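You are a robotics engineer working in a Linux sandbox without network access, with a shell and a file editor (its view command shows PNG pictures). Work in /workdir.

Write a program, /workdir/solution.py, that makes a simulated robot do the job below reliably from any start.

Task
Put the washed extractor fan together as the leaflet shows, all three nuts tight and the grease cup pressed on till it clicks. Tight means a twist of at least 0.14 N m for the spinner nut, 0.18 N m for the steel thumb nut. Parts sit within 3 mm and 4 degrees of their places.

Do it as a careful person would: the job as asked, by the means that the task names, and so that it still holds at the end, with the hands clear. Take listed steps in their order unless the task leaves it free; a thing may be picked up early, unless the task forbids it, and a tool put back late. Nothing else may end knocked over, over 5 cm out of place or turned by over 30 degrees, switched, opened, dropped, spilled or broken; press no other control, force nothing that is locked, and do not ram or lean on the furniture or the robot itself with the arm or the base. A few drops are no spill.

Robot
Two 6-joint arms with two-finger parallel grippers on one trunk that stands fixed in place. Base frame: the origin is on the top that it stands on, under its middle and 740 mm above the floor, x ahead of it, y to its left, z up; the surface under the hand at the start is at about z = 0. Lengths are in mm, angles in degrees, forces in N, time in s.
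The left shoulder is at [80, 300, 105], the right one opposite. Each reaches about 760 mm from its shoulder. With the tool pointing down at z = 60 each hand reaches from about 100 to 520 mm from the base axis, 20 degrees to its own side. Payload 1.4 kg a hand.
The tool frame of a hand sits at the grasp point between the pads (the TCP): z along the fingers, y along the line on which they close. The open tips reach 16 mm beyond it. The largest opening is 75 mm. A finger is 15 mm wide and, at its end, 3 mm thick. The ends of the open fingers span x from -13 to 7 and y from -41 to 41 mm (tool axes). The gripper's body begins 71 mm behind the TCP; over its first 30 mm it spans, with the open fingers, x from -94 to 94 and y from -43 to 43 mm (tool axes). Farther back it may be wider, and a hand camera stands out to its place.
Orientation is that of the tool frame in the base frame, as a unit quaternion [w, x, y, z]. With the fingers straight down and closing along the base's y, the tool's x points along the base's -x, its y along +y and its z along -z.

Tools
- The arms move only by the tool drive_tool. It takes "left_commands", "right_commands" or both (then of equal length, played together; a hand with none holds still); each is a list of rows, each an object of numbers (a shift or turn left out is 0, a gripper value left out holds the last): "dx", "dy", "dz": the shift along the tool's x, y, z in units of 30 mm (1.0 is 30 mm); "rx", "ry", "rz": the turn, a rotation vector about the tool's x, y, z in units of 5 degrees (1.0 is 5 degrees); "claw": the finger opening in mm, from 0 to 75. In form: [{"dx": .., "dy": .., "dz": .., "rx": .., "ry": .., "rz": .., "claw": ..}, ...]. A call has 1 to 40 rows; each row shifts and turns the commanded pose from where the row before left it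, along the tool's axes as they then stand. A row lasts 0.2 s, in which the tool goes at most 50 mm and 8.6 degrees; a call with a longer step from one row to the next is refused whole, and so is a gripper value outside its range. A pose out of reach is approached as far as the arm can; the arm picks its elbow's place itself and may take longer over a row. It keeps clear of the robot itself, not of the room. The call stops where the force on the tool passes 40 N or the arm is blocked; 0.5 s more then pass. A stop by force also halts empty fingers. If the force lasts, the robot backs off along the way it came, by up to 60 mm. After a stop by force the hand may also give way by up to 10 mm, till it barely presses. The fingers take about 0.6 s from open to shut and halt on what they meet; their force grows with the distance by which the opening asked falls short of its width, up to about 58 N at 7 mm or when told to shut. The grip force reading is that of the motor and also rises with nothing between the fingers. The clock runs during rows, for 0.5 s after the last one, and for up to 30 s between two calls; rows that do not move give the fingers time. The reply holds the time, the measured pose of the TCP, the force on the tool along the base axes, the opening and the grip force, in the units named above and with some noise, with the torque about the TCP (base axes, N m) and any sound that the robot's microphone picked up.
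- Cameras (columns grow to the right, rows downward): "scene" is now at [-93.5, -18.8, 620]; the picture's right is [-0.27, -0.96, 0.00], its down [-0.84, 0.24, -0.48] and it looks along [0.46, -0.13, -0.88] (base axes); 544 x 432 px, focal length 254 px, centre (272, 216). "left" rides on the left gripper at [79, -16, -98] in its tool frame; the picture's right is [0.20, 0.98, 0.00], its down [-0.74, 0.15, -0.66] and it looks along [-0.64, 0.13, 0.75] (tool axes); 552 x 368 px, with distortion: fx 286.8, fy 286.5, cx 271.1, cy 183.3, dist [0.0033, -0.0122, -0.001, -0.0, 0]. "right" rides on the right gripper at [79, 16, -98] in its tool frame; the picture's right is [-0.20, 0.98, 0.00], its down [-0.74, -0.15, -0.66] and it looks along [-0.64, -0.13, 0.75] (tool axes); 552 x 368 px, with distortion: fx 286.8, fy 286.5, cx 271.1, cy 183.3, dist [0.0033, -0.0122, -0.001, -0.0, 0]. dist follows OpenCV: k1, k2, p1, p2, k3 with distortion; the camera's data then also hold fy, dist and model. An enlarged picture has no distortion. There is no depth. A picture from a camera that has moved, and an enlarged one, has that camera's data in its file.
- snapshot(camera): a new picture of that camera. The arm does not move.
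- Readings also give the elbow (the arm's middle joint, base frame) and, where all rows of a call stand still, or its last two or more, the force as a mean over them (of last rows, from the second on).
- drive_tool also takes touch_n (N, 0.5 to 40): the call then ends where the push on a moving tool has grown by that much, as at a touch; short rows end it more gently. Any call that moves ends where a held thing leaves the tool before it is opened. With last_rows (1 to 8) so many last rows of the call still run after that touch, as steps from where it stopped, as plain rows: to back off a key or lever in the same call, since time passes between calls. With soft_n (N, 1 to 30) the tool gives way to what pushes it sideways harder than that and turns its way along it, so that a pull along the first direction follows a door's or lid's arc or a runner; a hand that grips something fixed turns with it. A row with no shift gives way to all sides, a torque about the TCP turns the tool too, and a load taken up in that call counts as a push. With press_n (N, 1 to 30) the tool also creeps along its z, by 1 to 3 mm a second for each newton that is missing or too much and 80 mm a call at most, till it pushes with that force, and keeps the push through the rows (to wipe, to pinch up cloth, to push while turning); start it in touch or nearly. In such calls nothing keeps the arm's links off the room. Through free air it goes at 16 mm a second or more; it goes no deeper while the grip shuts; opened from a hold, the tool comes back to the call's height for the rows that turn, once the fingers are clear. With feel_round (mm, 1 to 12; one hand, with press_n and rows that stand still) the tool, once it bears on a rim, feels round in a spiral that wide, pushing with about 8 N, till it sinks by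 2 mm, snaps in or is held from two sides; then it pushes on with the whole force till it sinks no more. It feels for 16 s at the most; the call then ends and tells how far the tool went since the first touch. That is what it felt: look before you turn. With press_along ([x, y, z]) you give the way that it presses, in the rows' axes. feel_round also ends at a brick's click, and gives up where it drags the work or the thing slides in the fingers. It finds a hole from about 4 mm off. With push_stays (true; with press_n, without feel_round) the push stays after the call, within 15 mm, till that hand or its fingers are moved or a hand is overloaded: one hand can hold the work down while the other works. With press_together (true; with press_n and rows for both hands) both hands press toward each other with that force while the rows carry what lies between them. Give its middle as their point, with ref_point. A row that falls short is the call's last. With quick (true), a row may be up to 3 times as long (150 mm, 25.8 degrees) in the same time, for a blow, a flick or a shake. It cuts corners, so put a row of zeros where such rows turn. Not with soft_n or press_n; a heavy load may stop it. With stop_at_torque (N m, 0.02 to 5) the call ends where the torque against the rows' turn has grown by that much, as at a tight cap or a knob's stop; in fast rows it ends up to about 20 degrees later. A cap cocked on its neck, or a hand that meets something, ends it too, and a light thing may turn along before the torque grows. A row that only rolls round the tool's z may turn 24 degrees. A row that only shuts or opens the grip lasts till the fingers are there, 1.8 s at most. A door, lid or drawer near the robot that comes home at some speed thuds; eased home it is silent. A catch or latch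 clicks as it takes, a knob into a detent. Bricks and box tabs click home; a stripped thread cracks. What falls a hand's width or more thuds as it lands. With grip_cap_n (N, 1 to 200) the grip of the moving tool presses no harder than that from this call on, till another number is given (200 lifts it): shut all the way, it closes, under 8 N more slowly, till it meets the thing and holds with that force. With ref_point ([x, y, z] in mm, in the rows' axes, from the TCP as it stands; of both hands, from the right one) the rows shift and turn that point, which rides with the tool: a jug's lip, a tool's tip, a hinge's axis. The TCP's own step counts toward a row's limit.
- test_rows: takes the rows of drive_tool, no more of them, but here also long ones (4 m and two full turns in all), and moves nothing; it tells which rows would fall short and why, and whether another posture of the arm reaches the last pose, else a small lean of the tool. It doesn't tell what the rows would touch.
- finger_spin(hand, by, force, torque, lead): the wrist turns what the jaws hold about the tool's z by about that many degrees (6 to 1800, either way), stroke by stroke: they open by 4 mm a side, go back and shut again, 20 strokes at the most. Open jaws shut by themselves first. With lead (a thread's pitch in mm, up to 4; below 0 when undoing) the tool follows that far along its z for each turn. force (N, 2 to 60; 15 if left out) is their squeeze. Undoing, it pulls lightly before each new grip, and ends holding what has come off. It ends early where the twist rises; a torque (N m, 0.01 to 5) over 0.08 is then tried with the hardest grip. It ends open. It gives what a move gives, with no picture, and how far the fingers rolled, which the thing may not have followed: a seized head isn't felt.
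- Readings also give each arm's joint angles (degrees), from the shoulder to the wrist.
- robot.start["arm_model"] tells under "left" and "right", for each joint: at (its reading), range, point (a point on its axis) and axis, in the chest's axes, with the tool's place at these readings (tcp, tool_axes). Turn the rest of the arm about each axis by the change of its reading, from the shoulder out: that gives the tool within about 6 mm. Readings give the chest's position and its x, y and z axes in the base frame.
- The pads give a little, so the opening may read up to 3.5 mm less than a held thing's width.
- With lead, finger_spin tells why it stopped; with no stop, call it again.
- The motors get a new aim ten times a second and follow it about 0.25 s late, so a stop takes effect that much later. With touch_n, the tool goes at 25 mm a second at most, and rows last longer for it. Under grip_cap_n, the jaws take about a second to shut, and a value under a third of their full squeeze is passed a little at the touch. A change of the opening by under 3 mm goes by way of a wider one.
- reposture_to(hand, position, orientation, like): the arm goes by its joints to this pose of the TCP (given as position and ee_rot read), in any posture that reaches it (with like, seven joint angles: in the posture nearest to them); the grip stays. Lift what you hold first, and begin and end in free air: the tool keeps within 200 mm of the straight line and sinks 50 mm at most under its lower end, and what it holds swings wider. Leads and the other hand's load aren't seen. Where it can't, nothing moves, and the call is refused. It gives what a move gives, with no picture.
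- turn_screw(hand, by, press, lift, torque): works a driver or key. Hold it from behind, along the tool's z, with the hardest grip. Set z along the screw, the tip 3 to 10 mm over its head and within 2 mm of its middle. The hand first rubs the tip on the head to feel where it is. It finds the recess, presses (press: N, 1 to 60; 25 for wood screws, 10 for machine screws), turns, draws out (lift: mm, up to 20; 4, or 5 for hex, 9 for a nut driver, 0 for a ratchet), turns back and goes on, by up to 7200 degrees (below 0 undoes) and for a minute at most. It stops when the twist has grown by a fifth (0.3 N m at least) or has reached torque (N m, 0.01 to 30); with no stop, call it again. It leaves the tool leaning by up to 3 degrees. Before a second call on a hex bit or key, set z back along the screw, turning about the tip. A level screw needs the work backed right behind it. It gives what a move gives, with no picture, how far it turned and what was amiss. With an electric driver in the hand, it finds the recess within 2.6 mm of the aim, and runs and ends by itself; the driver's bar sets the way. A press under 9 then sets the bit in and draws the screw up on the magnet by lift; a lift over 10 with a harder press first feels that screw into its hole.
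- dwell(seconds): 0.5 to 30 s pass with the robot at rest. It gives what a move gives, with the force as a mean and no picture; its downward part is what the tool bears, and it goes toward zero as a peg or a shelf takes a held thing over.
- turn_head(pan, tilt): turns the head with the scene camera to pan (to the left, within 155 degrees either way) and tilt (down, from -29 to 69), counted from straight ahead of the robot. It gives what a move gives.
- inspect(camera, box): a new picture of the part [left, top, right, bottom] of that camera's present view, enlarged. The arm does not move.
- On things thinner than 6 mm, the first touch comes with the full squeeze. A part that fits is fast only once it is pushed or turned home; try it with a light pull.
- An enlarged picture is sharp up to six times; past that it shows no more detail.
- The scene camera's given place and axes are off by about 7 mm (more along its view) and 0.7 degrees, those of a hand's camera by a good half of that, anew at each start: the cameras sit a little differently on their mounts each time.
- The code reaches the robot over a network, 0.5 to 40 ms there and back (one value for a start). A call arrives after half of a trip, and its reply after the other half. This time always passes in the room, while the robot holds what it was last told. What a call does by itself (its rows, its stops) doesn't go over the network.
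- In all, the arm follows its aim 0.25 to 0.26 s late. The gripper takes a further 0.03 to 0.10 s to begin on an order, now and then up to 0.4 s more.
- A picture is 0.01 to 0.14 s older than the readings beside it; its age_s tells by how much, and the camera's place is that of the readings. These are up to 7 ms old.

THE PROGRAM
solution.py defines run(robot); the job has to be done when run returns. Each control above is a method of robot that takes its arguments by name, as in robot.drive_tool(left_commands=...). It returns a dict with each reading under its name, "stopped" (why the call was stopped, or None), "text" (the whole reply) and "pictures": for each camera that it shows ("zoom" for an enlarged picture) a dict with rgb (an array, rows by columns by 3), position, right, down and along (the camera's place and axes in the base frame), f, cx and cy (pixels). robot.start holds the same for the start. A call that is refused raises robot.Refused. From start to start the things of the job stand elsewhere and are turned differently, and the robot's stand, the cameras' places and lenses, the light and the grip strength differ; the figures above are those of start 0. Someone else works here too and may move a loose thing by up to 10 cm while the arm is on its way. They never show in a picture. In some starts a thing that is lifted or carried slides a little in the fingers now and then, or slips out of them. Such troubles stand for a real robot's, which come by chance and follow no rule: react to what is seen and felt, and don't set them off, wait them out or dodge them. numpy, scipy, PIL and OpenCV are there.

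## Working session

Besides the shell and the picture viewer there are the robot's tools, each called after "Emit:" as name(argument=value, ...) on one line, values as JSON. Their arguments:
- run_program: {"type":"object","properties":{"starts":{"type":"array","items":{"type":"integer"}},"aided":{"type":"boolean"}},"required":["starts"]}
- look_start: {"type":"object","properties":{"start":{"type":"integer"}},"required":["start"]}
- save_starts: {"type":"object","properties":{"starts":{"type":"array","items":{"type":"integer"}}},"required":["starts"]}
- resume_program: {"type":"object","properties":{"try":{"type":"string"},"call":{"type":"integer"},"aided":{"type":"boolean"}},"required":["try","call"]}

Start 0 reads:
time_s: 0.0
left_position: [396.1, 295.2, 122.0]
left_ee_rot: [-0.004, 0.0, 1.0, -0.003]
left_wrist_force: [-0.4, 0.9, -0.1]
left_wrist_torque: [-0.03, -0.01, -0.01]
left_grip_width: 75.2
left_grasp_force: 0.1
left_joint angles: [0.5, 24.8, 0.0, 75.0, 80.7, 89.6, 0.6]
left_elbow: [191.1, 298.9, 345.2]
right_position: [394.9, -295.6, 125.2]
right_ee_rot: [-0.012, 0.002, 1.0, 0.004]
right_wrist_force: [0.4, 0.3, 1.4]
right_wrist_torque: [0.0, 0.02, -0.04]
right_grip_width: 75.2
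right_grasp_force: 0.0
right_joint angles: [0.5, 25.4, 0.0, 73.6, 82.3, 89.6, 0.6]
right_elbow: [193.0, -299.1, 344.0]
chest position: [0.1, 0.1, 104.9]
chest axes: [[1.0, 0.0, 0.0], [0.0, 1.0, 0.0], [0.0, 0.0, 1.0]]
head pan, tilt: [-15.8, 61.3]
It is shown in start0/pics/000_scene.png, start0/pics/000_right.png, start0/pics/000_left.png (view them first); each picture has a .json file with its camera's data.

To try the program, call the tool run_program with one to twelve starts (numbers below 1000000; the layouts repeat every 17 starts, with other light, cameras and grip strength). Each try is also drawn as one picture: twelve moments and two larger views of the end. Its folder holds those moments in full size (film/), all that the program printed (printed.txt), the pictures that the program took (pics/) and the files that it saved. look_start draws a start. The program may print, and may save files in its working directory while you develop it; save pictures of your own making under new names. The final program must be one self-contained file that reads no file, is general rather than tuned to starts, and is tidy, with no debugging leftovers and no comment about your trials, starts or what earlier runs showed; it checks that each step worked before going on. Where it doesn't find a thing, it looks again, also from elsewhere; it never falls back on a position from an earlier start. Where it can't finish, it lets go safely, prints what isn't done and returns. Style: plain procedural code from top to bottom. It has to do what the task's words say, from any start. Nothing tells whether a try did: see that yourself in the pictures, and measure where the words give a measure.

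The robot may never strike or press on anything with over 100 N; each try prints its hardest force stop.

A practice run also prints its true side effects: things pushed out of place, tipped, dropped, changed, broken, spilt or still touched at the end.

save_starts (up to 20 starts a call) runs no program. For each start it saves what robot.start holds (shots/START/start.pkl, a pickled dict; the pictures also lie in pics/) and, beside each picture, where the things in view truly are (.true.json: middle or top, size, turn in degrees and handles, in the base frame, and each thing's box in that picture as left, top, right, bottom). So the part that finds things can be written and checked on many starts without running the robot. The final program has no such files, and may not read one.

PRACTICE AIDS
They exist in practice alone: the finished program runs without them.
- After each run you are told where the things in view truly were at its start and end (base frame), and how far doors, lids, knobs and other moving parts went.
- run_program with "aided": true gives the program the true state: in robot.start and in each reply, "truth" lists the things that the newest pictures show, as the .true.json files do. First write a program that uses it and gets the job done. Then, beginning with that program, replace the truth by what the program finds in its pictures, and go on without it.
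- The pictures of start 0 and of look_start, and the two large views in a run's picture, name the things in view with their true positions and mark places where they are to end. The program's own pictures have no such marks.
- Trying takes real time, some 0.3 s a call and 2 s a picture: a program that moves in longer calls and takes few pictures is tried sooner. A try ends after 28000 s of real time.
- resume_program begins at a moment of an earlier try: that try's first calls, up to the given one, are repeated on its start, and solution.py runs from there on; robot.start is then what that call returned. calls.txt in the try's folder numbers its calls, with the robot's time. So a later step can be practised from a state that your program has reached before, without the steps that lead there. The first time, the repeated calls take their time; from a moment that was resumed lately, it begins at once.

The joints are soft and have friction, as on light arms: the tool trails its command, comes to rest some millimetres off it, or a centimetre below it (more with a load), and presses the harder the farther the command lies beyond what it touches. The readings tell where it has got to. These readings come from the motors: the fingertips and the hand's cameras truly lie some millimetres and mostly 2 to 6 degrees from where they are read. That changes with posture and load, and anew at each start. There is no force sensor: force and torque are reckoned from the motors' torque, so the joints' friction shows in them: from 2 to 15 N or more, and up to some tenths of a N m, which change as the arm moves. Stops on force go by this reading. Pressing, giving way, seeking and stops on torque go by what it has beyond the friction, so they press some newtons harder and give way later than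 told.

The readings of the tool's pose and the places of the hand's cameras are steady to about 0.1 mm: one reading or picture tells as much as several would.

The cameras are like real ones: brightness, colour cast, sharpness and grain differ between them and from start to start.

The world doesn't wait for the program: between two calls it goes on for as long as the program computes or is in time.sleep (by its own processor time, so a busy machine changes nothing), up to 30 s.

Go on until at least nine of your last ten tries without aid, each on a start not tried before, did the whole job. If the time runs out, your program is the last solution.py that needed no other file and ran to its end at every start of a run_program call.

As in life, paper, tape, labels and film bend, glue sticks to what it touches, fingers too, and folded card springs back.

```bash
cd /workdir && ls -laR . | head -50 && cat start0/pics/*.json && nproc && free -g && python3 -c "import cv2, scipy, numpy; print(cv2.__version__, scipy.__version__, numpy.__version__)"; python3 --version; pip list 2>/dev/null
```

```text
.:
total 16
drwxr-xr-x  4 agent agent 4096 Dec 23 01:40 .
drwxr-xr-x 22 root  root  4096 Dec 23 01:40 ..
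drwxr-xr-x  2 agent agent 4096 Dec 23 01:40 pics
drwxr-xr-x  3 agent agent 4096 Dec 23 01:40 start0

./pics:
total 8
drwxr-xr-x 2 agent agent 4096 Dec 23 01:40 .
drwxr-xr-x 4 agent agent 4096 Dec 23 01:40 ..

./start0:
total 12
drwxr-xr-x 3 agent agent 4096 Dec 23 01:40 .
drwxr-xr-x 4 agent agent 4096 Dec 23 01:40 ..
drwxr-xr-x 2 agent agent 4096 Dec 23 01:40 pics

./start0/pics:
total 956
drwxr-xr-x 2 agent agent   4096 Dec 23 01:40 .
drwxr-xr-x 3 agent agent   4096 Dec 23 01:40 ..
-rw-r--r-- 1 agent agent    269 Jan  1  1970 000_left.json
-rw-r--r-- 1 agent agent 289776 Jan  1  1970 000_left.png
-rw-r--r-- 1 agent agent    270 Jan  1  1970 000_right.json
-rw-r--r-- 1 agent agent 320630 Jan  1  1970 000_right.png
-rw-r--r-- 1 agent agent    194 Jan  1  1970 000_scene.json
-rw-r--r-- 1 agent agent 343639 Jan  1  1970 000_scene.png
{"position": [318.8, 278.7, 219.2], "right": [-0.2039, 0.979, -0.0045], "down": [0.7434, 0.1578, 0.65], "along": [0.6371, 0.1292, -0.7599], "f": 286.8, "cx": 271.1, "cy": 183.3, "fy": 286.5, "dist": [0.0033, -0.0122, -0.001, -0.0, 0], "model": "radial", "age_s": 0.045}{"position": [318.8, -279.4, 225.0], "right": [0.2063, 0.9785, 0.0025], "down": [0.7522, -0.1602, 0.6392], "along": [0.6258, -0.13, -0.7691], "f": 286.8, "cx": 271.1, "cy": 183.3, "fy": 286.5, "dist": [0.0033, -0.0122, -0.001, -0.0, 0], "model": "radial", "age_s": 0.02}{"position": [-93.5, -18.8, 620.0], "right": [-0.2717, -0.9624, 0.0], "down": [-0.8438, 0.2382, -0.481], "along": [0.4629, -0.1307, -0.8767], "f": 253.5, "cx": 272.0, "cy": 216.0, "age_s": 0.04}2
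               total        used        free      shared  buff/cache   available
Mem:               3           0           3           0           0           3
Swap:              0           0           0
4.12.0 1.16.1 2.3.5
Python 3.13.15
```

View /workdir/start0/pics/000_scene.png

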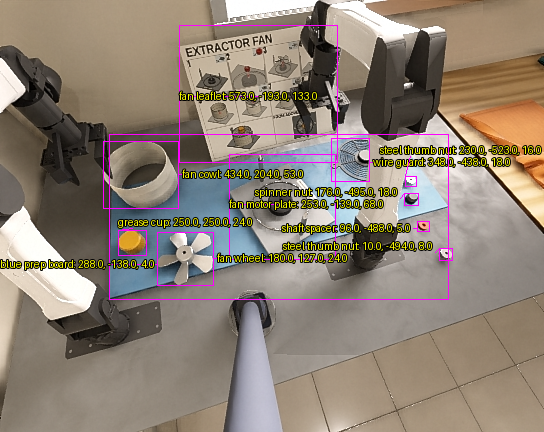

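View /workdir/start0/pics/000_right.png

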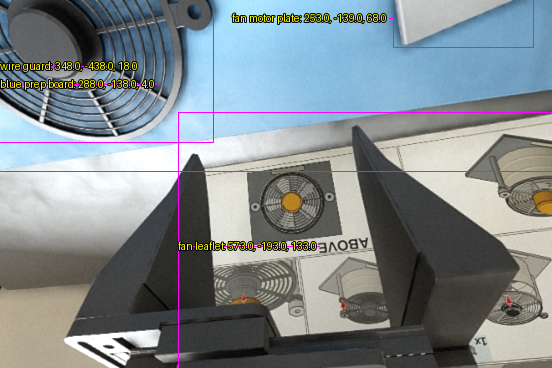

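View /workdir/start0/pics/000_left.png

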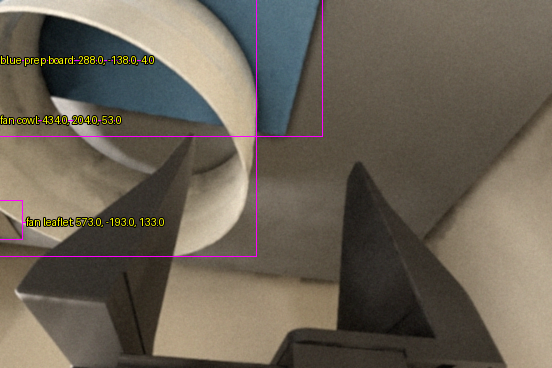

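Emit:
save_starts(starts=[0,1,2,3,4,5,6,7,8,9,10,11,12,13,14,15,16])

```text
shots/0: start.pkl, pics/000_scene.true.json, pics/000_right.true.json, pics/000_left.true.json
shots/1: start.pkl, pics/000_scene.true.json, pics/000_right.true.json, pics/000_left.true.json
shots/2: start.pkl, pics/000_scene.true.json, pics/000_right.true.json, pics/000_left.true.json
shots/3: start.pkl, pics/000_scene.true.json, pics/000_right.true.json, pics/000_left.true.json
shots/4: start.pkl, pics/000_scene.true.json, pics/000_right.true.json, pics/000_left.true.json
shots/5: start.pkl, pics/000_scene.true.json, pics/000_right.true.json, pics/000_left.true.json
shots/6: start.pkl, pics/000_scene.true.json, pics/000_right.true.json, pics/000_left.true.json
shots/7: start.pkl, pics/000_scene.true.json, pics/000_right.true.json, pics/000_left.true.json
shots/8: start.pkl, pics/000_scene.true.json, pics/000_right.true.json, pics/000_left.true.json
shots/9: start.pkl, pics/000_scene.true.json, pics/000_right.true.json, pics/000_left.true.json
shots/10: start.pkl, pics/000_scene.true.json, pics/000_right.true.json, pics/000_left.true.json
shots/11: start.pkl, pics/000_scene.true.json, pics/000_right.true.json, pics/000_left.true.json
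shots/12: start.pkl, pics/000_scene.true.json, pics/000_right.true.json, pics/000_left.true.json
shots/13: start.pkl, pics/000_scene.true.json, pics/000_right.true.json, pics/000_left.true.json
shots/14: start.pkl, pics/000_scene.true.json, pics/000_right.true.json, pics/000_left.true.json
shots/15: start.pkl, pics/000_scene.true.json, pics/000_right.true.json, pics/000_left.true.json
shots/16: start.pkl, pics/000_scene.true.json, pics/000_right.true.json, pics/000_left.true.json
```

Emit:
look_start(start=1)

```text
time_s: 0.0
left_position: [396.4, 295.7, 121.1]
left_ee_rot: [-0.003, 0.0, 1.0, -0.003]
left_wrist_force: [0.1, -0.4, 0.5]
left_wrist_torque: [-0.01, -0.01, 0.01]
left_grip_width: 75.1
left_grasp_force: 0.0
left_joint angles: [0.5, 24.7, 0.0, 75.4, 80.3, 89.6, 0.5]
left_elbow: [190.0, 298.9, 344.9]
right_position: [397.0, -295.6, 124.2]
right_ee_rot: [-0.008, 0.002, 1.0, 0.004]
right_wrist_force: [-0.4, 0.1, 0.0]
right_wrist_torque: [0.0, -0.03, -0.03]
right_grip_width: 75.1
right_grasp_force: 0.0
right_joint angles: [0.5, 25.4, 0.0, 73.7, 81.7, 89.6, 0.6]
right_elbow: [193.0, -299.0, 342.8]
chest position: [-0.1, 0.0, 105.0]
chest axes: [[1.0, 0.0, 0.0], [0.0, 1.0, 0.0], [0.0, 0.0, 1.0]]
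head pan, tilt: [9.5, 54.8]
pictures: runs/002_start1/pics/000_scene.png, runs/002_start1/pics/000_right.png, runs/002_start1/pics/000_left.png
```

```bash
cd /workdir && cat shots/0/pics/000_scene.true.json; echo; cat shots/1/pics/000_scene.true.json; echo; python3 -c "
import pickle
d=pickle.load(open('shots/0/start.pkl','rb'))
for k,v in d.items():
    if k=='pictures':
        for c,p in v.items(): print(c,{a:(b if a!='rgb' else b.shape) for a,b in p.items()})
    else: print(k,':',v)
"; ls shots/0/pics runs/*
```

```text
{"time_s": 0.0, "things": [{"name": "fan motor plate", "centre": [253.0, -139.0, 68.0], "size": [230.0, 200.0, 120.0], "yaw": 16.0, "tilt": 0, "foot_top_z": [8.0, 128.0], "box": [229, 154, 335, 259]}, {"name": "shaft spacer", "centre": [96.0, -488.0, 5.0], "size": [24.0, 23.0, 10.0], "yaw": 136.0, "tilt": 0, "foot_top_z": [0.0, 10.0], "box": [417, 221, 429, 231]}, {"name": "fan wheel", "centre": [180.0, 127.0, 24.0], "size": [133.0, 136.0, 32.0], "yaw": 88.0, "tilt": 0, "foot_top_z": [8.0, 40.0], "box": [157, 232, 213, 285]}, {"name": "fan cowl", "centre": [434.0, 204.0, 53.0], "size": [165.0, 165.0, 90.0], "yaw": -112.0, "tilt": 0, "foot_top_z": [8.0, 98.0], "box": [103, 141, 178, 208]}, {"name": "wire guard", "centre": [348.0, -438.0, 18.0], "size": [220.0, 170.0, 20.0], "yaw": -90.0, "tilt": 0, "foot_top_z": [8.0, 28.0], "box": [331, 138, 369, 181]}, {"name": "spinner nut", "centre": [176.0, -495.0, 18.0], "size": [30.0, 29.0, 20.0], "yaw": 157.0, "tilt": 0, "foot_top_z": [8.0, 28.0], "box": [404, 193, 418, 205]}, {"name": "steel thumb nut", "centre": [10.0, -494.0, 8.0], "size": [26.0, 25.0, 16.0], "yaw": 10.0, "tilt": 0, "foot_top_z": [0.0, 16.0], "box": [439, 248, 452, 260]}, {"name": "steel thumb nut", "centre": [230.0, -523.0, 16.0], "size":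 [26.0, 25.0, 16.0], "yaw": 17.0, "tilt": 0, "foot_top_z": [8.0, 24.0], "box": [405, 176, 416, 186]}, {"name": "grease cup", "centre": [250.0, 250.0, 24.0], "size": [54.0, 54.0, 32.0], "yaw": -53.0, "tilt": 0, "foot_top_z": [8.0, 40.0], "box": [118, 230, 146, 255]}, {"name": "fan leaflet", "centre": [573.0, -193.0, 133.0], "size": [420.0, 193.0, 265.0], "yaw": -88.0, "tilt": 0, "foot_top_z": [0.0, 265.0], "box": [179, 25, 337, 162]}, {"name": "blue prep board", "centre": [288.0, -138.0, 4.0], "size": [900.0, 320.0, 8.0], "yaw": -90.0, "tilt": 0, "foot_top_z": [0.0, 8.0], "box": [109, 134, 448, 299]}]}
{"time_s": 0.0, "things": [{"name": "fan motor plate", "centre": [236.0, 86.0, 68.0], "size": [230.0, 200.0, 120.0], "yaw": 125.0, "tilt": 0, "foot_top_z": [8.0, 128.0], "box": [204, 207, 320, 308]}, {"name": "shaft spacer", "centre": [489.0, -44.0, 13.0], "size": [24.0, 23.0, 10.0], "yaw": 13.0, "tilt": 0, "foot_top_z": [8.0, 18.0], "box": [314, 181, 322, 189]}, {"name": "fan wheel", "centre": [295.0, 505.0, 24.0], "size": [133.0, 136.0, 32.0], "yaw": 171.0, "tilt": 0, "foot_top_z": [8.0, 40.0], "box": [89, 197, 142, 230]}, {"name": "fan cowl", "centre": [478.0, 481.0, 53.0], "size": [165.0, 165.0, 90.0], "yaw": 1.0, "tilt": 0, "foot_top_z": [8.0, 98.0], "box": [139, 128, 177, 187]}, {"name": "wire guard", "centre": [389.0, -281.0, 18.0], "size": [220.0, 170.0, 20.0], "yaw": -2.0, "tilt": 0, "foot_top_z": [8.0, 28.0], "box": [371, 192, 436, 259]}, {"name": "spinner nut", "centre": [430.0, 7.0, 18.0], "size": [30.0, 29.0, 20.0], "yaw": 13.0, "tilt": 0, "foot_top_z": [8.0, 28.0], "box": [294, 191, 305, 203]}, {"name": "steel thumb nut", "centre": [120.0, -179.0, 8.0], "size": [26.0, 25.0, 16.0], "yaw": 39.0, "tilt": 0, "foot_top_z": [0.0, 16.0], "box": [362, 310, 376, 324]},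 {"name": "steel thumb nut", "centre": [248.0, -319.0, 16.0], "size": [26.0, 25.0, 16.0], "yaw": -80.0, "tilt": 0, "foot_top_z": [8.0, 24.0], "box": [421, 266, 434, 278]}, {"name": "grease cup", "centre": [427.0, 274.0, 24.0], "size": [54.0, 54.0, 32.0], "yaw": 91.0, "tilt": 0, "foot_top_z": [8.0, 40.0], "box": [199, 175, 219, 195]}, {"name": "blue prep board", "centre": [338.0, 112.0, 4.0], "size": [900.0, 320.0, 8.0], "yaw": -90.0, "tilt": 0, "foot_top_z": [0.0, 8.0], "box": [75, 167, 438, 304]}, {"name": "fan leaflet", "centre": [627.0, 129.0, 133.0], "size": [420.0, 193.0, 265.0], "yaw": -92.0, "tilt": 0, "foot_top_z": [0.0, 265.0], "box": [199, 55, 351, 180]}]}
stopped : None
text : time_s: 0.0
left_position: [396.1, 295.2, 122.0]
left_ee_rot: [-0.004, 0.0, 1.0, -0.003]
left_wrist_force: [-0.4, 0.9, -0.1]
left_wrist_torque: [-0.03, -0.01, -0.01]
left_grip_width: 75.2
left_grasp_force: 0.1
left_joint angles: [0.5, 24.8, 0.0, 75.0, 80.7, 89.6, 0.6]
left_elbow: [191.1, 298.9, 345.2]
right_position: [394.9, -295.6, 125.2]
right_ee_rot: [-0.012, 0.002, 1.0, 0.004]
right_wrist_force: [0.4, 0.3, 1.4]
right_wrist_torque: [0.0, 0.02, -0.04]
right_grip_width: 75.2
right_grasp_force: 0.0
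right_joint angles: [0.5, 25.4, 0.0, 73.6, 82.3, 89.6, 0.6]
right_elbow: [193.0, -299.1, 344.0]
chest position: [0.1, 0.1, 104.9]
chest axes: [[1.0, 0.0, 0.0], [0.0, 1.0, 0.0], [0.0, 0.0, 1.0]]
head pan, tilt: [-15.8, 61.3]
time_s : 0.0
left_position : [396.1, 295.2, 122.0]
left_ee_rot : [-0.004, 0.0, 1.0, -0.003]
left_wrist_force : [-0.4, 0.9, -0.1]
left_wrist_torque : [-0.03, -0.01, -0.01]
left_grip_width : 75.2
left_grasp_force : 0.1
left_joint angles : [0.5, 24.8, 0.0, 75.0, 80.7, 89.6, 0.6]
left_elbow : [191.1, 298.9, 345.2]
right_position : [394.9, -295.6, 125.2]
right_ee_rot : [-0.012, 0.002, 1.0, 0.004]
right_wrist_force : [0.4, 0.3, 1.4]
right_wrist_torque : [0.0, 0.02, -0.04]
right_grip_width : 75.2
right_grasp_force : 0.0
right_joint angles : [0.5, 25.4, 0.0, 73.6, 82.3, 89.6, 0.6]
right_elbow : [193.0, -299.1, 344.0]
chest position : [0.1, 0.1, 104.9]
chest axes : [[1.0, 0.0, 0.0], [0.0, 1.0, 0.0], [0.0, 0.0, 1.0]]
head pan, tilt : [-15.8, 61.3]
scene {'position': array([-93.5, -18.8, 620. ]), 'right': array([-0.2717, -0.9624,  0.    ]), 'down': array([-0.8438,  0.2382, -0.481 ]), 'along': array([ 0.4629, -0.1307, -0.8767]), 'f': 253.5, 'cx': 272.0, 'cy': 216.0, 'age_s': 0.04, 'rgb': (432, 544, 3)}
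right {'position': array([ 318.8, -279.4,  225. ]), 'right': array([0.2063, 0.9785, 0.0025]), 'down': array([ 0.7522, -0.1602,  0.6392]), 'along': array([ 0.6258, -0.13  , -0.7691]), 'f': 286.8, 'cx': 271.1, 'cy': 183.3, 'fy': 286.5, 'dist': array([ 0.0033, -0.0122, -0.001 , -0.    ,  0.    ]), 'model': 'radial', 'age_s': 0.02, 'rgb': (368, 552, 3)}
left {'position': array([318.8, 278.7, 219.2]), 'right': array([-0.2039,  0.979 , -0.0045]), 'down': array([0.7434, 0.1578, 0.65  ]), 'along': array([ 0.6371,  0.1292, -0.7599]), 'f': 286.8, 'cx': 271.1, 'cy': 183.3, 'fy': 286.5, 'dist': array([ 0.0033, -0.0122, -0.001 , -0.    ,  0.    ]), 'model': 'radial', 'age_s': 0.045, 'rgb': (368, 552, 3)}
arm_model : {'left': {'at': [0.53, 24.82, 0.0, 75.02, 80.7, 89.61, 0.56], 'range': [[-148.0, 173.0], [-88.0, 118.0], [0.0, 0.0], [2.0, 175.0], [-88.0, 88.0], [2.0, 178.0], [-118.0, 118.0]], 'point': [[60.0, 300.0, -40.9], [80.0, 299.8, 0.0], [80.0, 299.8, 0.0], [190.8, 298.8, 239.6], [442.5, 296.4, 256.9], [481.3, 296.1, 182.5], [441.4, 296.2, 147.6]], 'axis': [[0.0, 0.0, -1.0], [0.0092, 1.0, 0.0], [0.0, 0.0, 0.0], [0.0092, 1.0, 0.0], [0.0092, 1.0, 0.0], [0.9999, -0.0092, -0.0095], [0.0095, 0.0068, 0.9999]], 'slides': [False, False, False, False, False, False, False], 'tcp': [396.2, 295.3, 17.0], 'tool_axes': [[-1.0, -0.0006, 0.0095], [-0.0007, 1.0, -0.0068], [-0.0095, -0.0068, -0.9999]]}, 'right': {'at': [0.45, 25.38, 0.0, 73.64, 82.33, 89.6, 0.63], 'range': [[-148.0, 173.0], [-88.0, 118.0], [0.0, 0.0], [2.0, 175.0], [-88.0, 88.0], [2.0, 178.0], [-118.0, 118.0]], 'point': [[60.0, -300.0, -40.9], [80.0, -299.8, 0.0], [80.0, -299.8, 0.0], [193.1, -298.9, 238.6], [444.5, -297.0, 259.4], [482.3, -296.7, 184.5], [441.9, -296.7, 150.2]], 'axis': [[0.0, 0.0, 1.0], [-0.0079, 1.0, 0.0], [0.0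, 0.0, 0.0], [-0.0079, 1.0, 0.0], [-0.0079, 1.0, 0.0], [-0.9997, -0.0079, 0.0235], [-0.0236, 0.0069, -0.9997]], 'slides': [False, False, False, False, False, False, False], 'tcp': [394.9, -295.7, 20.2], 'tool_axes': [[-0.9997, 0.0032, 0.0236], [0.0034, 1.0, 0.0068], [-0.0236, 0.0069, -0.9997]]}}
runs/002_start1:
pics

shots/0/pics:
000_left.json
000_left.png
000_left.true.json
000_right.json
000_right.png
000_right.true.json
000_scene.json
000_scene.png
000_scene.true.json
```

View /workdir/runs/002_start1/pics/000_scene.png

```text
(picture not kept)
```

```bash
cd /workdir && cat > solution.py <<'EOF'
import numpy as np
from PIL import Image
def run(robot):
    s = robot.start
    print(s.get('truth'))
    for t in s['truth']:
        print(t)
    r = robot.snapshot(camera='scene')
    print(r.keys()); print(r['text'])
    for t in r['truth']:
        b = t['box']
        if isinstance(b, dict): b = b.get('scene')
        if b is None: continue
        cx, cy = (b[0]+b[2])/2, (b[1]+b[3])/2
        w = max(b[2]-b[0], b[3]-b[1], 60)/2+4
        z = robot.inspect(camera='scene', box=[cx-w, cy-w, cx+w, cy+w])
        print(t['name'], {k:(v if k!='rgb' else v.shape) for k,v in z['pictures']['zoom'].items()})
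        if 'leaflet' in t['name']:
            for fx in (0, .33, .55):
                for fy in (0.05, .45):
                    l = b[0]+fx*(b[2]-b[0]); tp = b[1]+fy*(b[3]-b[1])
                    robot.inspect(camera='scene', box=[l, tp, l+80, tp+64])
    print(z['text'])
EOF
python3 - <<'EOF'
import json
for s in range(17):
    th={}
    for c in ('scene','left','right'):
        for t in json.load(open(f'/workdir/shots/{s}/pics/000_{c}.true.json'))['things']:
            th[(t['name'],tuple(t['centre']))]=t
    print(s, ' | '.join(f"{t['name'].split()[-1] if 'nut' not in t['name'] else t['name'][:5]} {int(t['centre'][0])},{int(t['centre'][1])},{int(t['foot_top_z'][0])} y{int(t['yaw'])}" for t in th.values()))
    if s==0: sizes={}
    for t in th.values(): sizes.setdefault(t['name'],set()).add(tuple(t['size']))
print(sizes)
EOF
```

```text
0 plate 253,-139,8 y16 | spacer 96,-488,0 y136 | wheel 180,127,8 y88 | cowl 434,204,8 y-112 | guard 348,-438,8 y-90 | spinn 176,-495,8 y157 | steel 10,-494,0 y10 | steel 230,-523,8 y17 | cup 250,250,8 y-53 | leaflet 573,-193,0 y-88 | board 288,-138,0 y-90
1 plate 236,86,8 y125 | spacer 489,-44,8 y13 | wheel 295,505,8 y171 | cowl 478,481,8 y1 | guard 389,-281,8 y-2 | spinn 430,7,8 y13 | steel 120,-179,0 y39 | steel 248,-319,8 y-80 | cup 427,274,8 y91 | board 338,112,0 y-90 | leaflet 627,129,0 y-92Traceback (most recent call last):
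  File "<stdin>", line 7, in <module>
  File "<stdin>", line 7, in <genexpr>
KeyError: 'foot_top_z'
```

Emit:
run_program(starts=[0,1], aided=true)

```text
start 0: the program crashed; ended at 0 s after 1 calls; force stops 0; side effects: none; picture: runs/003_start0/film.png
truly, at the start (base frame, mm): fan motor plate middle [253.0, -139.0, 68.0], turned 16.0 degrees; shaft spacer middle [96.0, -488.0, 5.0], turned 136.0 degrees; fan wheel middle [180.0, 127.0, 24.0], turned 88.0 degrees; fan cowl middle [434.0, 204.0, 53.0], turned -112.0 degrees; wire guard middle [348.0, -438.0, 18.0], turned -90.0 degrees; spinner nut middle [176.0, -495.0, 18.0], turned 157.0 degrees; steel thumb nut middle [10.0, -494.0, 8.0], turned 10.0 degrees; steel thumb nut middle [230.0, -523.0, 16.0], turned 17.0 degrees; grease cup middle [250.0, 250.0, 24.0], turned -53.0 degrees; fan leaflet middle [573.0, -193.0, 133.0], turned -88.0 degrees; blue prep board middle [288.0, -138.0, 4.0], turned -90.0 degrees
truly, at the end (base frame, mm): fan motor plate middle [253.0, -139.0, 68.0], turned 16.0 degrees; shaft spacer middle [96.0, -488.0, 5.0], turned 136.0 degrees; fan wheel middle [180.0, 127.0, 24.0], turned 88.0 degrees; fan cowl middle [434.0, 204.0, 53.0], turned -112.0 degrees; wire guard middle [348.0, -438.0, 18.0], turned -90.0 degrees; spinner nut middle [176.0, -495.0, 18.0], turned 157.0 degrees; steel thumb nut middle [10.0, -494.0, 8.0], turned 10.0 degrees; steel thumb nut middle [230.0, -523.0, 16.0], turned 17.0 degrees; grease cup middle [250.0, 250.0, 24.0], turned -53.0 degrees; fan leaflet middle [573.0, -193.0, 133.0], turned -88.0 degrees; blue prep board middle [288.0, -138.0, 4.0], turned -90.0 degrees
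0, 16.0]}, {'name': 'steel thumb nut', 'centre': [230.0, -523.0, 16.0], 'size': [26.0, 25.0, 16.0], 'yaw': 17.0, 'tilt': 0, 'foot_top_z': [8.0, 24.0]}, {'name': 'grease cup', 'centre': [250.0, 250.0, 24.0], 'size': [54.0, 54.0, 32.0], 'yaw': -53.0, 'tilt': 0, 'foot_top_z': [8.0, 40.0]}, {'name': 'fan leaflet', 'centre': [573.0, -193.0, 133.0], 'size': [420.0, 193.0, 265.0], 'yaw': -88.0, 'tilt': 0, 'foot_top_z': [0.0, 265.0]}, {'name': 'blue prep board', 'centre': [288.0, -138.0, 4.0], 'size': [900.0, 320.0, 8.0], 'yaw': -90.0, 'tilt': 0, 'foot_top_z': [0.0, 8.0]}]
{'name': 'fan motor plate', 'centre': [253.0, -139.0, 68.0], 'size': [230.0, 200.0, 120.0], 'yaw': 16.0, 'tilt': 0, 'foot_top_z': [8.0, 128.0]}
{'name': 'shaft spacer', 'centre': [96.0, -488.0, 5.0], 'size': [24.0, 23.0, 10.0], 'yaw': 136.0, 'tilt': 0, 'foot_top_z': [0.0, 10.0]}
{'name': 'fan wheel', 'centre': [180.0, 127.0, 24.0], 'size': [133.0, 136.0, 32.0], 'yaw': 88.0, 'tilt': 0, 'foot_top_z': [8.0, 40.0]}
{'name': 'fan cowl', 'centre': [434.0, 204.0, 53.0], 'size': [165.0, 165.0, 90.0], 'yaw': -112.0, 'tilt': 0, 'foot_top_z': [8.0, 98.0]}
{'name': 'wire guard', 'centre': [348.0, -438.0, 18.0], 'size': [220.0, 170.0, 20.0], 'yaw': -90.0, 'tilt': 0, 'foot_top_z': [8.0, 28.0]}
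{'name': 'spinner nut', 'centre': [176.0, -495.0, 18.0], 'size': [30.0, 29.0, 20.0], 'yaw': 157.0, 'tilt': 0, 'foot_top_z': [8.0, 28.0]}
{'name': 'steel thumb nut', 'centre': [10.0, -494.0, 8.0], 'size': [26.0, 25.0, 16.0], 'yaw': 10.0, 'tilt': 0, 'foot_top_z': [0.0, 16.0]}
{'name': 'steel thumb nut', 'centre': [230.0, -523.0, 16.0], 'size': [26.0, 25.0, 16.0], 'yaw': 17.0, 'tilt': 0, 'foot_top_z': [8.0, 24.0]}
{'name': 'grease cup', 'centre': [250.0, 250.0, 24.0], 'size': [54.0, 54.0, 32.0], 'yaw': -53.0, 'tilt': 0, 'foot_top_z': [8.0, 40.0]}
{'name': 'fan leaflet', 'centre': [573.0, -193.0, 133.0], 'size': [420.0, 193.0, 265.0], 'yaw': -88.0, 'tilt': 0, 'foot_top_z': [0.0, 265.0]}
{'name': 'blue prep board', 'centre': [288.0, -138.0, 4.0], 'size': [900.0, 320.0, 8.0], 'yaw': -90.0, 'tilt': 0, 'foot_top_z': [0.0, 8.0]}
dict_keys(['stopped', 'text', 'taken', 'truth', 'pictures'])
taken
Traceback (most recent call last):
  File "solution.py", line 11, in run
    b = t['box']
        ~^^^^^^^
KeyError: 'box'

start 1: the program crashed; ended at 0 s after 1 calls; force stops 0; side effects: none; picture: runs/003_start1/film.png
truly, at the start (base frame, mm): fan motor plate middle [236.0, 86.0, 68.0], turned 125.0 degrees; shaft spacer middle [489.0, -44.0, 13.0], turned 13.0 degrees; fan wheel middle [295.0, 505.0, 24.0], turned 171.0 degrees; fan cowl middle [478.0, 481.0, 53.0], turned 1.0 degrees; wire guard middle [389.0, -281.0, 18.0], turned -2.0 degrees; spinner nut middle [430.0, 7.0, 18.0], turned 13.0 degrees; steel thumb nut middle [120.0, -179.0, 8.0], turned 39.0 degrees; steel thumb nut middle [248.0, -319.0, 16.0], turned -80.0 degrees; grease cup middle [427.0, 274.0, 24.0], turned 91.0 degrees; blue prep board middle [338.0, 112.0, 4.0], turned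 -90.0 degrees; fan leaflet middle [627.0, 129.0, 133.0], turned -92.0 degrees
truly, at the end (base frame, mm): fan motor plate middle [236.0, 86.0, 68.0], turned 125.0 degrees; shaft spacer middle [489.0, -44.0, 13.0], turned 13.0 degrees; fan wheel middle [295.0, 505.0, 24.0], turned 171.0 degrees; fan cowl middle [478.0, 481.0, 53.0], turned 1.0 degrees; wire guard middle [389.0, -281.0, 18.0], turned -2.0 degrees; spinner nut middle [430.0, 7.0, 18.0], turned 13.0 degrees; steel thumb nut middle [120.0, -179.0, 8.0], turned 39.0 degrees; steel thumb nut middle [248.0, -319.0, 16.0], turned -80.0 degrees; grease cup middle [427.0, 274.0, 24.0], turned 91.0 degrees; blue prep board middle [338.0, 112.0, 4.0], turned -90.0 degrees; fan leaflet middle [627.0, 129.0, 133.0], turned -92.0 degrees
top_z': [0.0, 16.0]}, {'name': 'steel thumb nut', 'centre': [248.0, -319.0, 16.0], 'size': [26.0, 25.0, 16.0], 'yaw': -80.0, 'tilt': 0, 'foot_top_z': [8.0, 24.0]}, {'name': 'grease cup', 'centre': [427.0, 274.0, 24.0], 'size': [54.0, 54.0, 32.0], 'yaw': 91.0, 'tilt': 0, 'foot_top_z': [8.0, 40.0]}, {'name': 'blue prep board', 'centre': [338.0, 112.0, 4.0], 'size': [900.0, 320.0, 8.0], 'yaw': -90.0, 'tilt': 0, 'foot_top_z': [0.0, 8.0]}, {'name': 'fan leaflet', 'centre': [627.0, 129.0, 133.0], 'size': [420.0, 193.0, 265.0], 'yaw': -92.0, 'tilt': 0, 'foot_top_z': [0.0, 265.0]}]
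{'name': 'fan motor plate', 'centre': [236.0, 86.0, 68.0], 'size': [230.0, 200.0, 120.0], 'yaw': 125.0, 'tilt': 0, 'foot_top_z': [8.0, 128.0]}
{'name': 'shaft spacer', 'centre': [489.0, -44.0, 13.0], 'size': [24.0, 23.0, 10.0], 'yaw': 13.0, 'tilt': 0, 'foot_top_z': [8.0, 18.0]}
{'name': 'fan wheel', 'centre': [295.0, 505.0, 24.0], 'size': [133.0, 136.0, 32.0], 'yaw': 171.0, 'tilt': 0, 'foot_top_z': [8.0, 40.0]}
{'name': 'fan cowl', 'centre': [478.0, 481.0, 53.0], 'size': [165.0, 165.0, 90.0], 'yaw': 1.0, 'tilt': 0, 'foot_top_z': [8.0, 98.0]}
{'name': 'wire guard', 'centre': [389.0, -281.0, 18.0], 'size': [220.0, 170.0, 20.0], 'yaw': -2.0, 'tilt': 0, 'foot_top_z': [8.0, 28.0]}
{'name': 'spinner nut', 'centre': [430.0, 7.0, 18.0], 'size': [30.0, 29.0, 20.0], 'yaw': 13.0, 'tilt': 0, 'foot_top_z': [8.0, 28.0]}
{'name': 'steel thumb nut', 'centre': [120.0, -179.0, 8.0], 'size': [26.0, 25.0, 16.0], 'yaw': 39.0, 'tilt': 0, 'foot_top_z': [0.0, 16.0]}
{'name': 'steel thumb nut', 'centre': [248.0, -319.0, 16.0], 'size': [26.0, 25.0, 16.0], 'yaw': -80.0, 'tilt': 0, 'foot_top_z': [8.0, 24.0]}
{'name': 'grease cup', 'centre': [427.0, 274.0, 24.0], 'size': [54.0, 54.0, 32.0], 'yaw': 91.0, 'tilt': 0, 'foot_top_z': [8.0, 40.0]}
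{'name': 'blue prep board', 'centre': [338.0, 112.0, 4.0], 'size': [900.0, 320.0, 8.0], 'yaw': -90.0, 'tilt': 0, 'foot_top_z': [0.0, 8.0]}
{'name': 'fan leaflet', 'centre': [627.0, 129.0, 133.0], 'size': [420.0, 193.0, 265.0], 'yaw': -92.0, 'tilt': 0, 'foot_top_z': [0.0, 265.0]}
dict_keys(['stopped', 'text', 'taken', 'truth', 'pictures'])
taken
Traceback (most recent call last):
  File "solution.py", line 11, in run
    b = t['box']
        ~^^^^^^^
KeyError: 'box'
```

```bash
cd /workdir && cat > solution.py <<'EOF'
import numpy as np
def proj(p, X):
    d = np.asarray(X, float) - p['position']
    z = d @ p['along']
    return np.array([p['cx'] + p['f']*(d@p['right'])/z, p['cy'] + p['f']*(d@p['down'])/z]), z
def run(robot):
    log = open('log.txt','w')
    r = robot.snapshot(camera='scene')
    p = r['pictures']['scene']
    for t in r['truth']:
        if 'board' in t['name']: continue
        (cx, cy), z = proj(p, t['centre'])
        w = max(max(t['size'])*p['f']/z/2*1.2, 30)
        z = robot.inspect(camera='scene', box=[int(cx-w), int(cy-w), int(cx+w), int(cy+w)])
        print(t['name'], w, {k:(v if k!='rgb' else v.shape) for k,v in z['pictures']['zoom'].items()}, file=log)
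        if 'leaflet' in t['name']:
            b=[199,55,351,180]
            for fx in (0, .5):
                for fy in (0.05, .45):
                    l = int(b[0]+fx*(b[2]-b[0])); tp = int(b[1]+fy*(b[3]-b[1]))
                    z=robot.inspect(camera='scene', box=[l, tp, l+80, tp+64])
                    print( {k:(v if k!='rgb' else v.shape) for k,v in z['pictures']['zoom'].items()}, file=log)
    print(z['text'], z.keys(), z['pictures'].keys(), file=log)
    log.close()
EOF
python3 - <<'EOF'
import json
for s in range(17):
    th={}
    for c in ('scene','left','right'):
        for t in json.load(open(f'/workdir/shots/{s}/pics/000_{c}.true.json'))['things']:
            if 'foot_top_z' not in t: print('   ',t); continue
            th[(t['name'],tuple(t['centre']))]=t
    print(s, ' | '.join(f"{t['name'].split()[-1] if 'nut' not in t['name'] else t['name'][:5]} {int(t['centre'][0])},{int(t['centre'][1])},{int(t['foot_top_z'][0])}"+(f" y{int(t['yaw'])}" if t['name'].split()[-1] in ('plate','guard','leaflet','board') else '') for t in th.values()))
    if s==0: sizes={}
    for t in th.values(): sizes.setdefault(t['name'],set()).add(tuple(t['size']))
print(sizes)
EOF
```

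```text
0 plate 253,-139,8 y16 | spacer 96,-488,0 | wheel 180,127,8 | cowl 434,204,8 | guard 348,-438,8 y-90 | spinn 176,-495,8 | steel 10,-494,0 | steel 230,-523,8 | cup 250,250,8 | leaflet 573,-193,0 y-88 | board 288,-138,0 y-90
1 plate 236,86,8 y125 | spacer 489,-44,8 | wheel 295,505,8 | cowl 478,481,8 | guard 389,-281,8 y-2 | spinn 430,7,8 | steel 120,-179,0 | steel 248,-319,8 | cup 427,274,8 | board 338,112,0 y-90 | leaflet 627,129,0 y-92
    {'name': 'orange t-shirt', 'centre': [284.0, -642.0, 10.0], 'corners': [[74.0, -571.0, 2.0], [101.0, -678.0, 2.0], [492.0, -809.0, 2.0], [486.0, -490.0, 10.0]], 'top_z': 48.0, 'own_corners': [[492.0, -809.0, 2.0], [489.0, -501.0, 14.0], [261.0, -527.0, 12.0], [259.0, -774.0, 4.0]], 'lies_open': 0.63, 'neck': [83.0, -627.0, 13.0], 'box': [465, 227, 544, 382]}
    {'name': 'orange t-shirt', 'centre': [284.0, -642.0, 10.0], 'corners': [[74.0, -571.0, 2.0], [101.0, -678.0, 2.0], [492.0, -809.0, 2.0], [486.0, -490.0, 10.0]], 'top_z': 48.0, 'own_corners': [[492.0, -809.0, 2.0], [489.0, -501.0, 14.0], [261.0, -527.0, 12.0], [259.0, -774.0, 4.0]], 'lies_open': 0.63, 'neck': [83.0, -627.0, 13.0]}
    {'name': 'orange t-shirt', 'centre': [284.0, -642.0, 10.0], 'corners': [[74.0, -571.0, 2.0], [101.0, -678.0, 2.0], [492.0, -809.0, 2.0], [486.0, -490.0, 10.0]], 'top_z': 48.0, 'own_corners': [[492.0, -809.0, 2.0], [489.0, -501.0, 14.0], [261.0, -527.0, 12.0], [259.0, -774.0, 4.0]], 'lies_open': 0.63, 'neck': [83.0, -627.0, 13.0], 'box': [-14, 95, 110, 225]}
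2 plate 404,163,8 y-85 | spacer 122,81,0 | wheel 184,443,8 | cowl 429,615,8 | guard 441,-166,8 y-122 | spinn 198,138,8 | steel 211,-217,8 | steel 209,-63,8 | cup 442,366,8 | board 338,212,0 y-90
3 plate 225,101,1 y167 | spacer 390,174,8 | wheel 226,335,8 | cowl 325,524,8 | guard 445,-262,8 y-59 | spinn 200,-133,8 | steel 416,60,8 | steel 124,-160,0 | cup 496,370,8 | board 338,112,0 y-90 | leaflet 623,112,0 y-90
4 plate 348,58,8 y-90 | spacer 141,12,0 | wheel 226,293,8 | cowl 474,492,0 | guard 489,-267,8 y172 | spinn 158,-200,0 | steel 193,-33,8 | steel 219,-103,8 | cup 457,232,8 | board 348,58,0 y-90 | leaflet 627,59,0 y-90
    {'name': 'orange t-shirt', 'centre': [284.0, -642.0, 10.0], 'corners': [[74.0, -571.0, 2.0], [101.0, -678.0, 2.0], [492.0, -809.0, 2.0], [486.0, -490.0, 10.0]], 'top_z': 48.0, 'own_corners': [[492.0, -809.0, 2.0], [489.0, -501.0, 14.0], [261.0, -527.0, 12.0], [259.0, -774.0, 4.0]], 'lies_open': 0.63, 'neck': [83.0, -627.0, 13.0]}
    {'name': 'orange t-shirt', 'centre': [284.0, -642.0, 10.0], 'corners': [[74.0, -571.0, 2.0], [101.0, -678.0, 2.0], [492.0, -809.0, 2.0], [486.0, -490.0, 10.0]], 'top_z': 48.0, 'own_corners': [[492.0, -809.0, 2.0], [489.0, -501.0, 14.0], [261.0, -527.0, 12.0], [259.0, -774.0, 4.0]], 'lies_open': 0.63, 'neck': [83.0, -627.0, 13.0]}
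    {'name': 'orange t-shirt', 'centre': [284.0, -642.0, 10.0], 'corners': [[74.0, -571.0, 2.0], [101.0, -678.0, 2.0], [492.0, -809.0, 2.0], [486.0, -490.0, 10.0]], 'top_z': 48.0, 'own_corners': [[492.0, -809.0, 2.0], [489.0, -501.0, 14.0], [261.0, -527.0, 12.0], [259.0, -774.0, 4.0]], 'lies_open': 0.63, 'neck': [83.0, -627.0, 13.0], 'box': [-14, 105, 96, 227]}
5 plate 302,271,8 y92 | spacer 168,225,8 | wheel 174,512,8 | cowl 458,616,8 | guard 419,-95,8 y90 | spinn 439,225,8 | steel 288,-157,8 | steel 173,96,8 | cup 332,444,8 | board 322,255,0 y-87 | leaflet 623,227,0 y-88
6 plate 338,-188,8 y-90 | spacer 483,-275,8 | wheel 360,30,8 | cowl 466,248,-1 | guard 389,-540,8 y104 | spinn 194,-334,8 | steel 291,-374,8 | steel 66,-473,0 | cup 182,-125,8 | board 338,-188,0 y-90 | leaflet 628,-170,0 y-92
7 plate 369,79,8 y-5 | spacer 172,-20,8 | wheel 217,318,8 | cowl 440,505,-3 | guard 433,-267,8 y-80 | spinn 420,-102,8 | steel 163,83,8 | steel 279,-241,8 | cup 442,344,8 | board 321,109,0 y-90 | leaflet 627,123,0 y-87
8 plate 246,70,8 y167 | spacer 363,-86,8 | wheel 227,358,8 | cowl 466,465,7 | guard 349,-258,8 y83 | spinn 437,15,8 | steel 170,-120,8 | steel 174,-188,8 | cup 386,292,8 | board 325,93,0 y-91 | leaflet 631,42,0 y-89
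    {'name': 'orange t-shirt', 'centre': [284.0, -642.0, 10.0], 'corners': [[74.0, -571.0, 2.0], [101.0, -678.0, 2.0], [492.0, -809.0, 2.0], [486.0, -490.0, 10.0]], 'top_z': 48.0, 'own_corners': [[492.0, -809.0, 2.0], [489.0, -501.0, 14.0], [261.0, -527.0, 12.0], [259.0, -774.0, 4.0]], 'lies_open': 0.63, 'neck': [83.0, -627.0, 13.0], 'box': [507, 261, 526, 288]}
    {'name': 'orange t-shirt', 'centre': [284.0, -642.0, 10.0], 'corners': [[74.0, -571.0, 2.0], [101.0, -678.0, 2.0], [492.0, -809.0, 2.0], [486.0, -490.0, 10.0]], 'top_z': 48.0, 'own_corners': [[492.0, -809.0, 2.0], [489.0, -501.0, 14.0], [261.0, -527.0, 12.0], [259.0, -774.0, 4.0]], 'lies_open': 0.63, 'neck': [83.0, -627.0, 13.0]}
    {'name': 'orange t-shirt', 'centre': [284.0, -642.0, 10.0], 'corners': [[74.0, -571.0, 2.0], [101.0, -678.0, 2.0], [492.0, -809.0, 2.0], [486.0, -490.0, 10.0]], 'top_z': 48.0, 'own_corners': [[492.0, -809.0, 2.0], [489.0, -501.0, 14.0], [261.0, -527.0, 12.0], [259.0, -774.0, 4.0]], 'lies_open': 0.63, 'neck': [83.0, -627.0, 13.0], 'box': [-14, 99, 96, 218]}
9 plate 386,228,8 y-174 | spacer 129,71,0 | wheel 171,452,-5 | cowl 502,593,-3 | guard 418,-131,8 y-16 | spinn 144,186,0 | steel 223,-46,8 | steel 217,-121,8 | cup 467,425,8 | board 338,212,0 y-90 | leaflet 630,236,0 y-89
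    {'name': 'orange t-shirt', 'centre': [284.0, -642.0, 10.0], 'corners': [[74.0, -571.0, 2.0], [101.0, -678.0, 2.0], [492.0, -809.0, 2.0], [486.0, -490.0, 10.0]], 'top_z': 48.0, 'own_corners': [[492.0, -809.0, 2.0], [489.0, -501.0, 14.0], [261.0, -527.0, 12.0], [259.0, -774.0, 4.0]], 'lies_open': 0.63, 'neck': [83.0, -627.0, 13.0], 'box': [525, 212, 537, 229]}
    {'name': 'orange t-shirt', 'centre': [284.0, -642.0, 10.0], 'corners': [[74.0, -571.0, 2.0], [101.0, -678.0, 2.0], [492.0, -809.0, 2.0], [486.0, -490.0, 10.0]], 'top_z': 48.0, 'own_corners': [[492.0, -809.0, 2.0], [489.0, -501.0, 14.0], [261.0, -527.0, 12.0], [259.0, -774.0, 4.0]], 'lies_open': 0.63, 'neck': [83.0, -627.0, 13.0]}
    {'name': 'orange t-shirt', 'centre': [284.0, -642.0, 10.0], 'corners': [[74.0, -571.0, 2.0], [101.0, -678.0, 2.0], [492.0, -809.0, 2.0], [486.0, -490.0, 10.0]], 'top_z': 48.0, 'own_corners': [[492.0, -809.0, 2.0], [489.0, -501.0, 14.0], [261.0, -527.0, 12.0], [259.0, -774.0, 4.0]], 'lies_open': 0.63, 'neck': [83.0, -627.0, 13.0], 'box': [-14, 78, 106, 220]}
10 plate 375,206,8 y179 | spacer 237,-160,8 | wheel 218,417,8 | cowl 486,587,8 | guard 449,-159,8 y-4 | spinn 34,-85,0 | steel 294,49,8 | steel 220,116,8 | cup 470,415,8 | board 345,215,0 y-89 | leaflet 624,212,0 y-90
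11 plate 338,62,8 y-90 | spacer 202,-190,8 | wheel 228,349,8 | cowl 462,497,-2 | guard 424,-337,8 y168 | spinn 171,-15,-3 | steel 193,-135,8 | steel 235,-353,8 | cup 440,296,8 | board 338,62,0 y-90 | leaflet 621,101,0 y-91
    {'name': 'orange t-shirt', 'centre': [284.0, -642.0, 10.0], 'corners': [[74.0, -571.0, 2.0], [101.0, -678.0, 2.0], [492.0, -809.0, 2.0], [486.0, -490.0, 10.0]], 'top_z': 48.0, 'own_corners': [[492.0, -809.0, 2.0], [489.0, -501.0, 14.0], [261.0, -527.0, 12.0], [259.0, -774.0, 4.0]], 'lies_open': 0.63, 'neck': [83.0, -627.0, 13.0], 'box': [526, 220, 544, 255]}
    {'name': 'orange t-shirt', 'centre': [284.0, -642.0, 10.0], 'corners': [[74.0, -571.0, 2.0], [101.0, -678.0, 2.0], [492.0, -809.0, 2.0], [486.0, -490.0, 10.0]], 'top_z': 48.0, 'own_corners': [[492.0, -809.0, 2.0], [489.0, -501.0, 14.0], [261.0, -527.0, 12.0], [259.0, -774.0, 4.0]], 'lies_open': 0.63, 'neck': [83.0, -627.0, 13.0]}
    {'name': 'orange t-shirt', 'centre': [284.0, -642.0, 10.0], 'corners': [[74.0, -571.0, 2.0], [101.0, -678.0, 2.0], [492.0, -809.0, 2.0], [486.0, -490.0, 10.0]], 'top_z': 48.0, 'own_corners': [[492.0, -809.0, 2.0], [489.0, -501.0, 14.0], [261.0, -527.0, 12.0], [259.0, -774.0, 4.0]], 'lies_open': 0.63, 'neck': [83.0, -627.0, 13.0], 'box': [-14, 117, 100, 232]}
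12 plate 274,200,8 y20 | spacer 188,-96,8 | wheel 174,483,8 | cowl 415,525,8 | guard 410,-196,8 y-7 | spinn 179,-163,8 | steel 261,-224,8 | steel 288,-59,8 | cup 408,375,8 | board 325,201,0 y-89 | leaflet 619,168,0 y-91
13 plate 344,-179,8 y-90 | spacer 175,-329,-1 | wheel 273,39,8 | cowl 440,261,-1 | guard 402,-479,8 y-90 | spinn 182,-602,8 | steel 126,-453,0 | cup 194,-71,8 | board 344,-179,0 y-90 | leaflet 629,-132,0 y-90
14 plate 300,-198,8 y159 | spacer 120,-532,0 | wheel 188,68,8 | cowl 488,188,-3 | guard 400,-593,8 y-97 | spinn 261,-518,8 | steel 494,-426,8 | steel 142,-451,0 | cup 481,38,8 | board 338,-188,0 y-90
15 plate 338,112,8 y-90 | spacer 143,98,0 | wheel 280,327,8 | cowl 499,488,-2 | guard 382,-271,8 y-72 | spinn 414,-61,8 | steel 169,-229,-6 | steel 161,42,-4 | cup 451,320,8 | board 338,112,0 y-90 | leaflet 614,102,0 y-90
16 plate 359,126,8 y-73 | spacer 182,258,8 | wheel 205,440,8 | cowl 450,499,8 | guard 396,-157,8 y-90 | spinn 227,-158,8 | steel 177,84,8 | steel 269,-267,8 | cup 386,309,8 | board 335,143,0 y-90 | leaflet 622,98,0 y-89
{'fan motor plate': {(230.0, 200.0, 120.0)}, 'shaft spacer': {(24.0, 23.0, 10.0)}, 'fan wheel': {(133.0, 136.0, 32.0)}, 'fan cowl': {(165.0, 165.0, 90.0)}, 'wire guard': {(220.0, 170.0, 20.0)}, 'spinner nut': {(30.0, 29.0, 20.0)}, 'steel thumb nut': {(26.0, 25.0, 16.0)}, 'grease cup': {(54.0, 54.0, 32.0)}, 'fan leaflet': {(420.0, 193.0, 265.0)}, 'blue prep board': {(900.0, 320.0, 8.0)}}
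```

Emit:
run_program(starts=[1], aided=true)

```text
start 1: the program ran to its end; ended at 1 s after 15 calls; force stops 0; side effects: none; picture: runs/004_start1/film.png
truly, at the start (base frame, mm): fan motor plate middle [236.0, 86.0, 68.0], turned 125.0 degrees; shaft spacer middle [489.0, -44.0, 13.0], turned 13.0 degrees; fan wheel middle [295.0, 505.0, 24.0], turned 171.0 degrees; fan cowl middle [478.0, 481.0, 53.0], turned 1.0 degrees; wire guard middle [389.0, -281.0, 18.0], turned -2.0 degrees; spinner nut middle [430.0, 7.0, 18.0], turned 13.0 degrees; steel thumb nut middle [120.0, -179.0, 8.0], turned 39.0 degrees; steel thumb nut middle [248.0, -319.0, 16.0], turned -80.0 degrees; grease cup middle [427.0, 274.0, 24.0], turned 91.0 degrees; blue prep board middle [338.0, 112.0, 4.0], turned -90.0 degrees; fan leaflet middle [627.0, 129.0, 133.0], turned -92.0 degrees
truly, at the end (base frame, mm): fan motor plate middle [236.0, 86.0, 68.0], turned 125.0 degrees; shaft spacer middle [489.0, -44.0, 13.0], turned 13.0 degrees; fan wheel middle [295.0, 505.0, 24.0], turned 171.0 degrees; fan cowl middle [478.0, 481.0, 53.0], turned 1.0 degrees; wire guard middle [389.0, -281.0, 18.0], turned -2.0 degrees; spinner nut middle [430.0, 7.0, 18.0], turned 13.0 degrees; steel thumb nut middle [120.0, -179.0, 8.0], turned 39.0 degrees; steel thumb nut middle [248.0, -319.0, 16.0], turned -80.0 degrees; grease cup middle [427.0, 274.0, 24.0], turned 91.0 degrees; blue prep board middle [338.0, 112.0, 4.0], turned -90.0 degrees; fan leaflet middle [627.0, 129.0, 133.0], turned -92.0 degrees
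```

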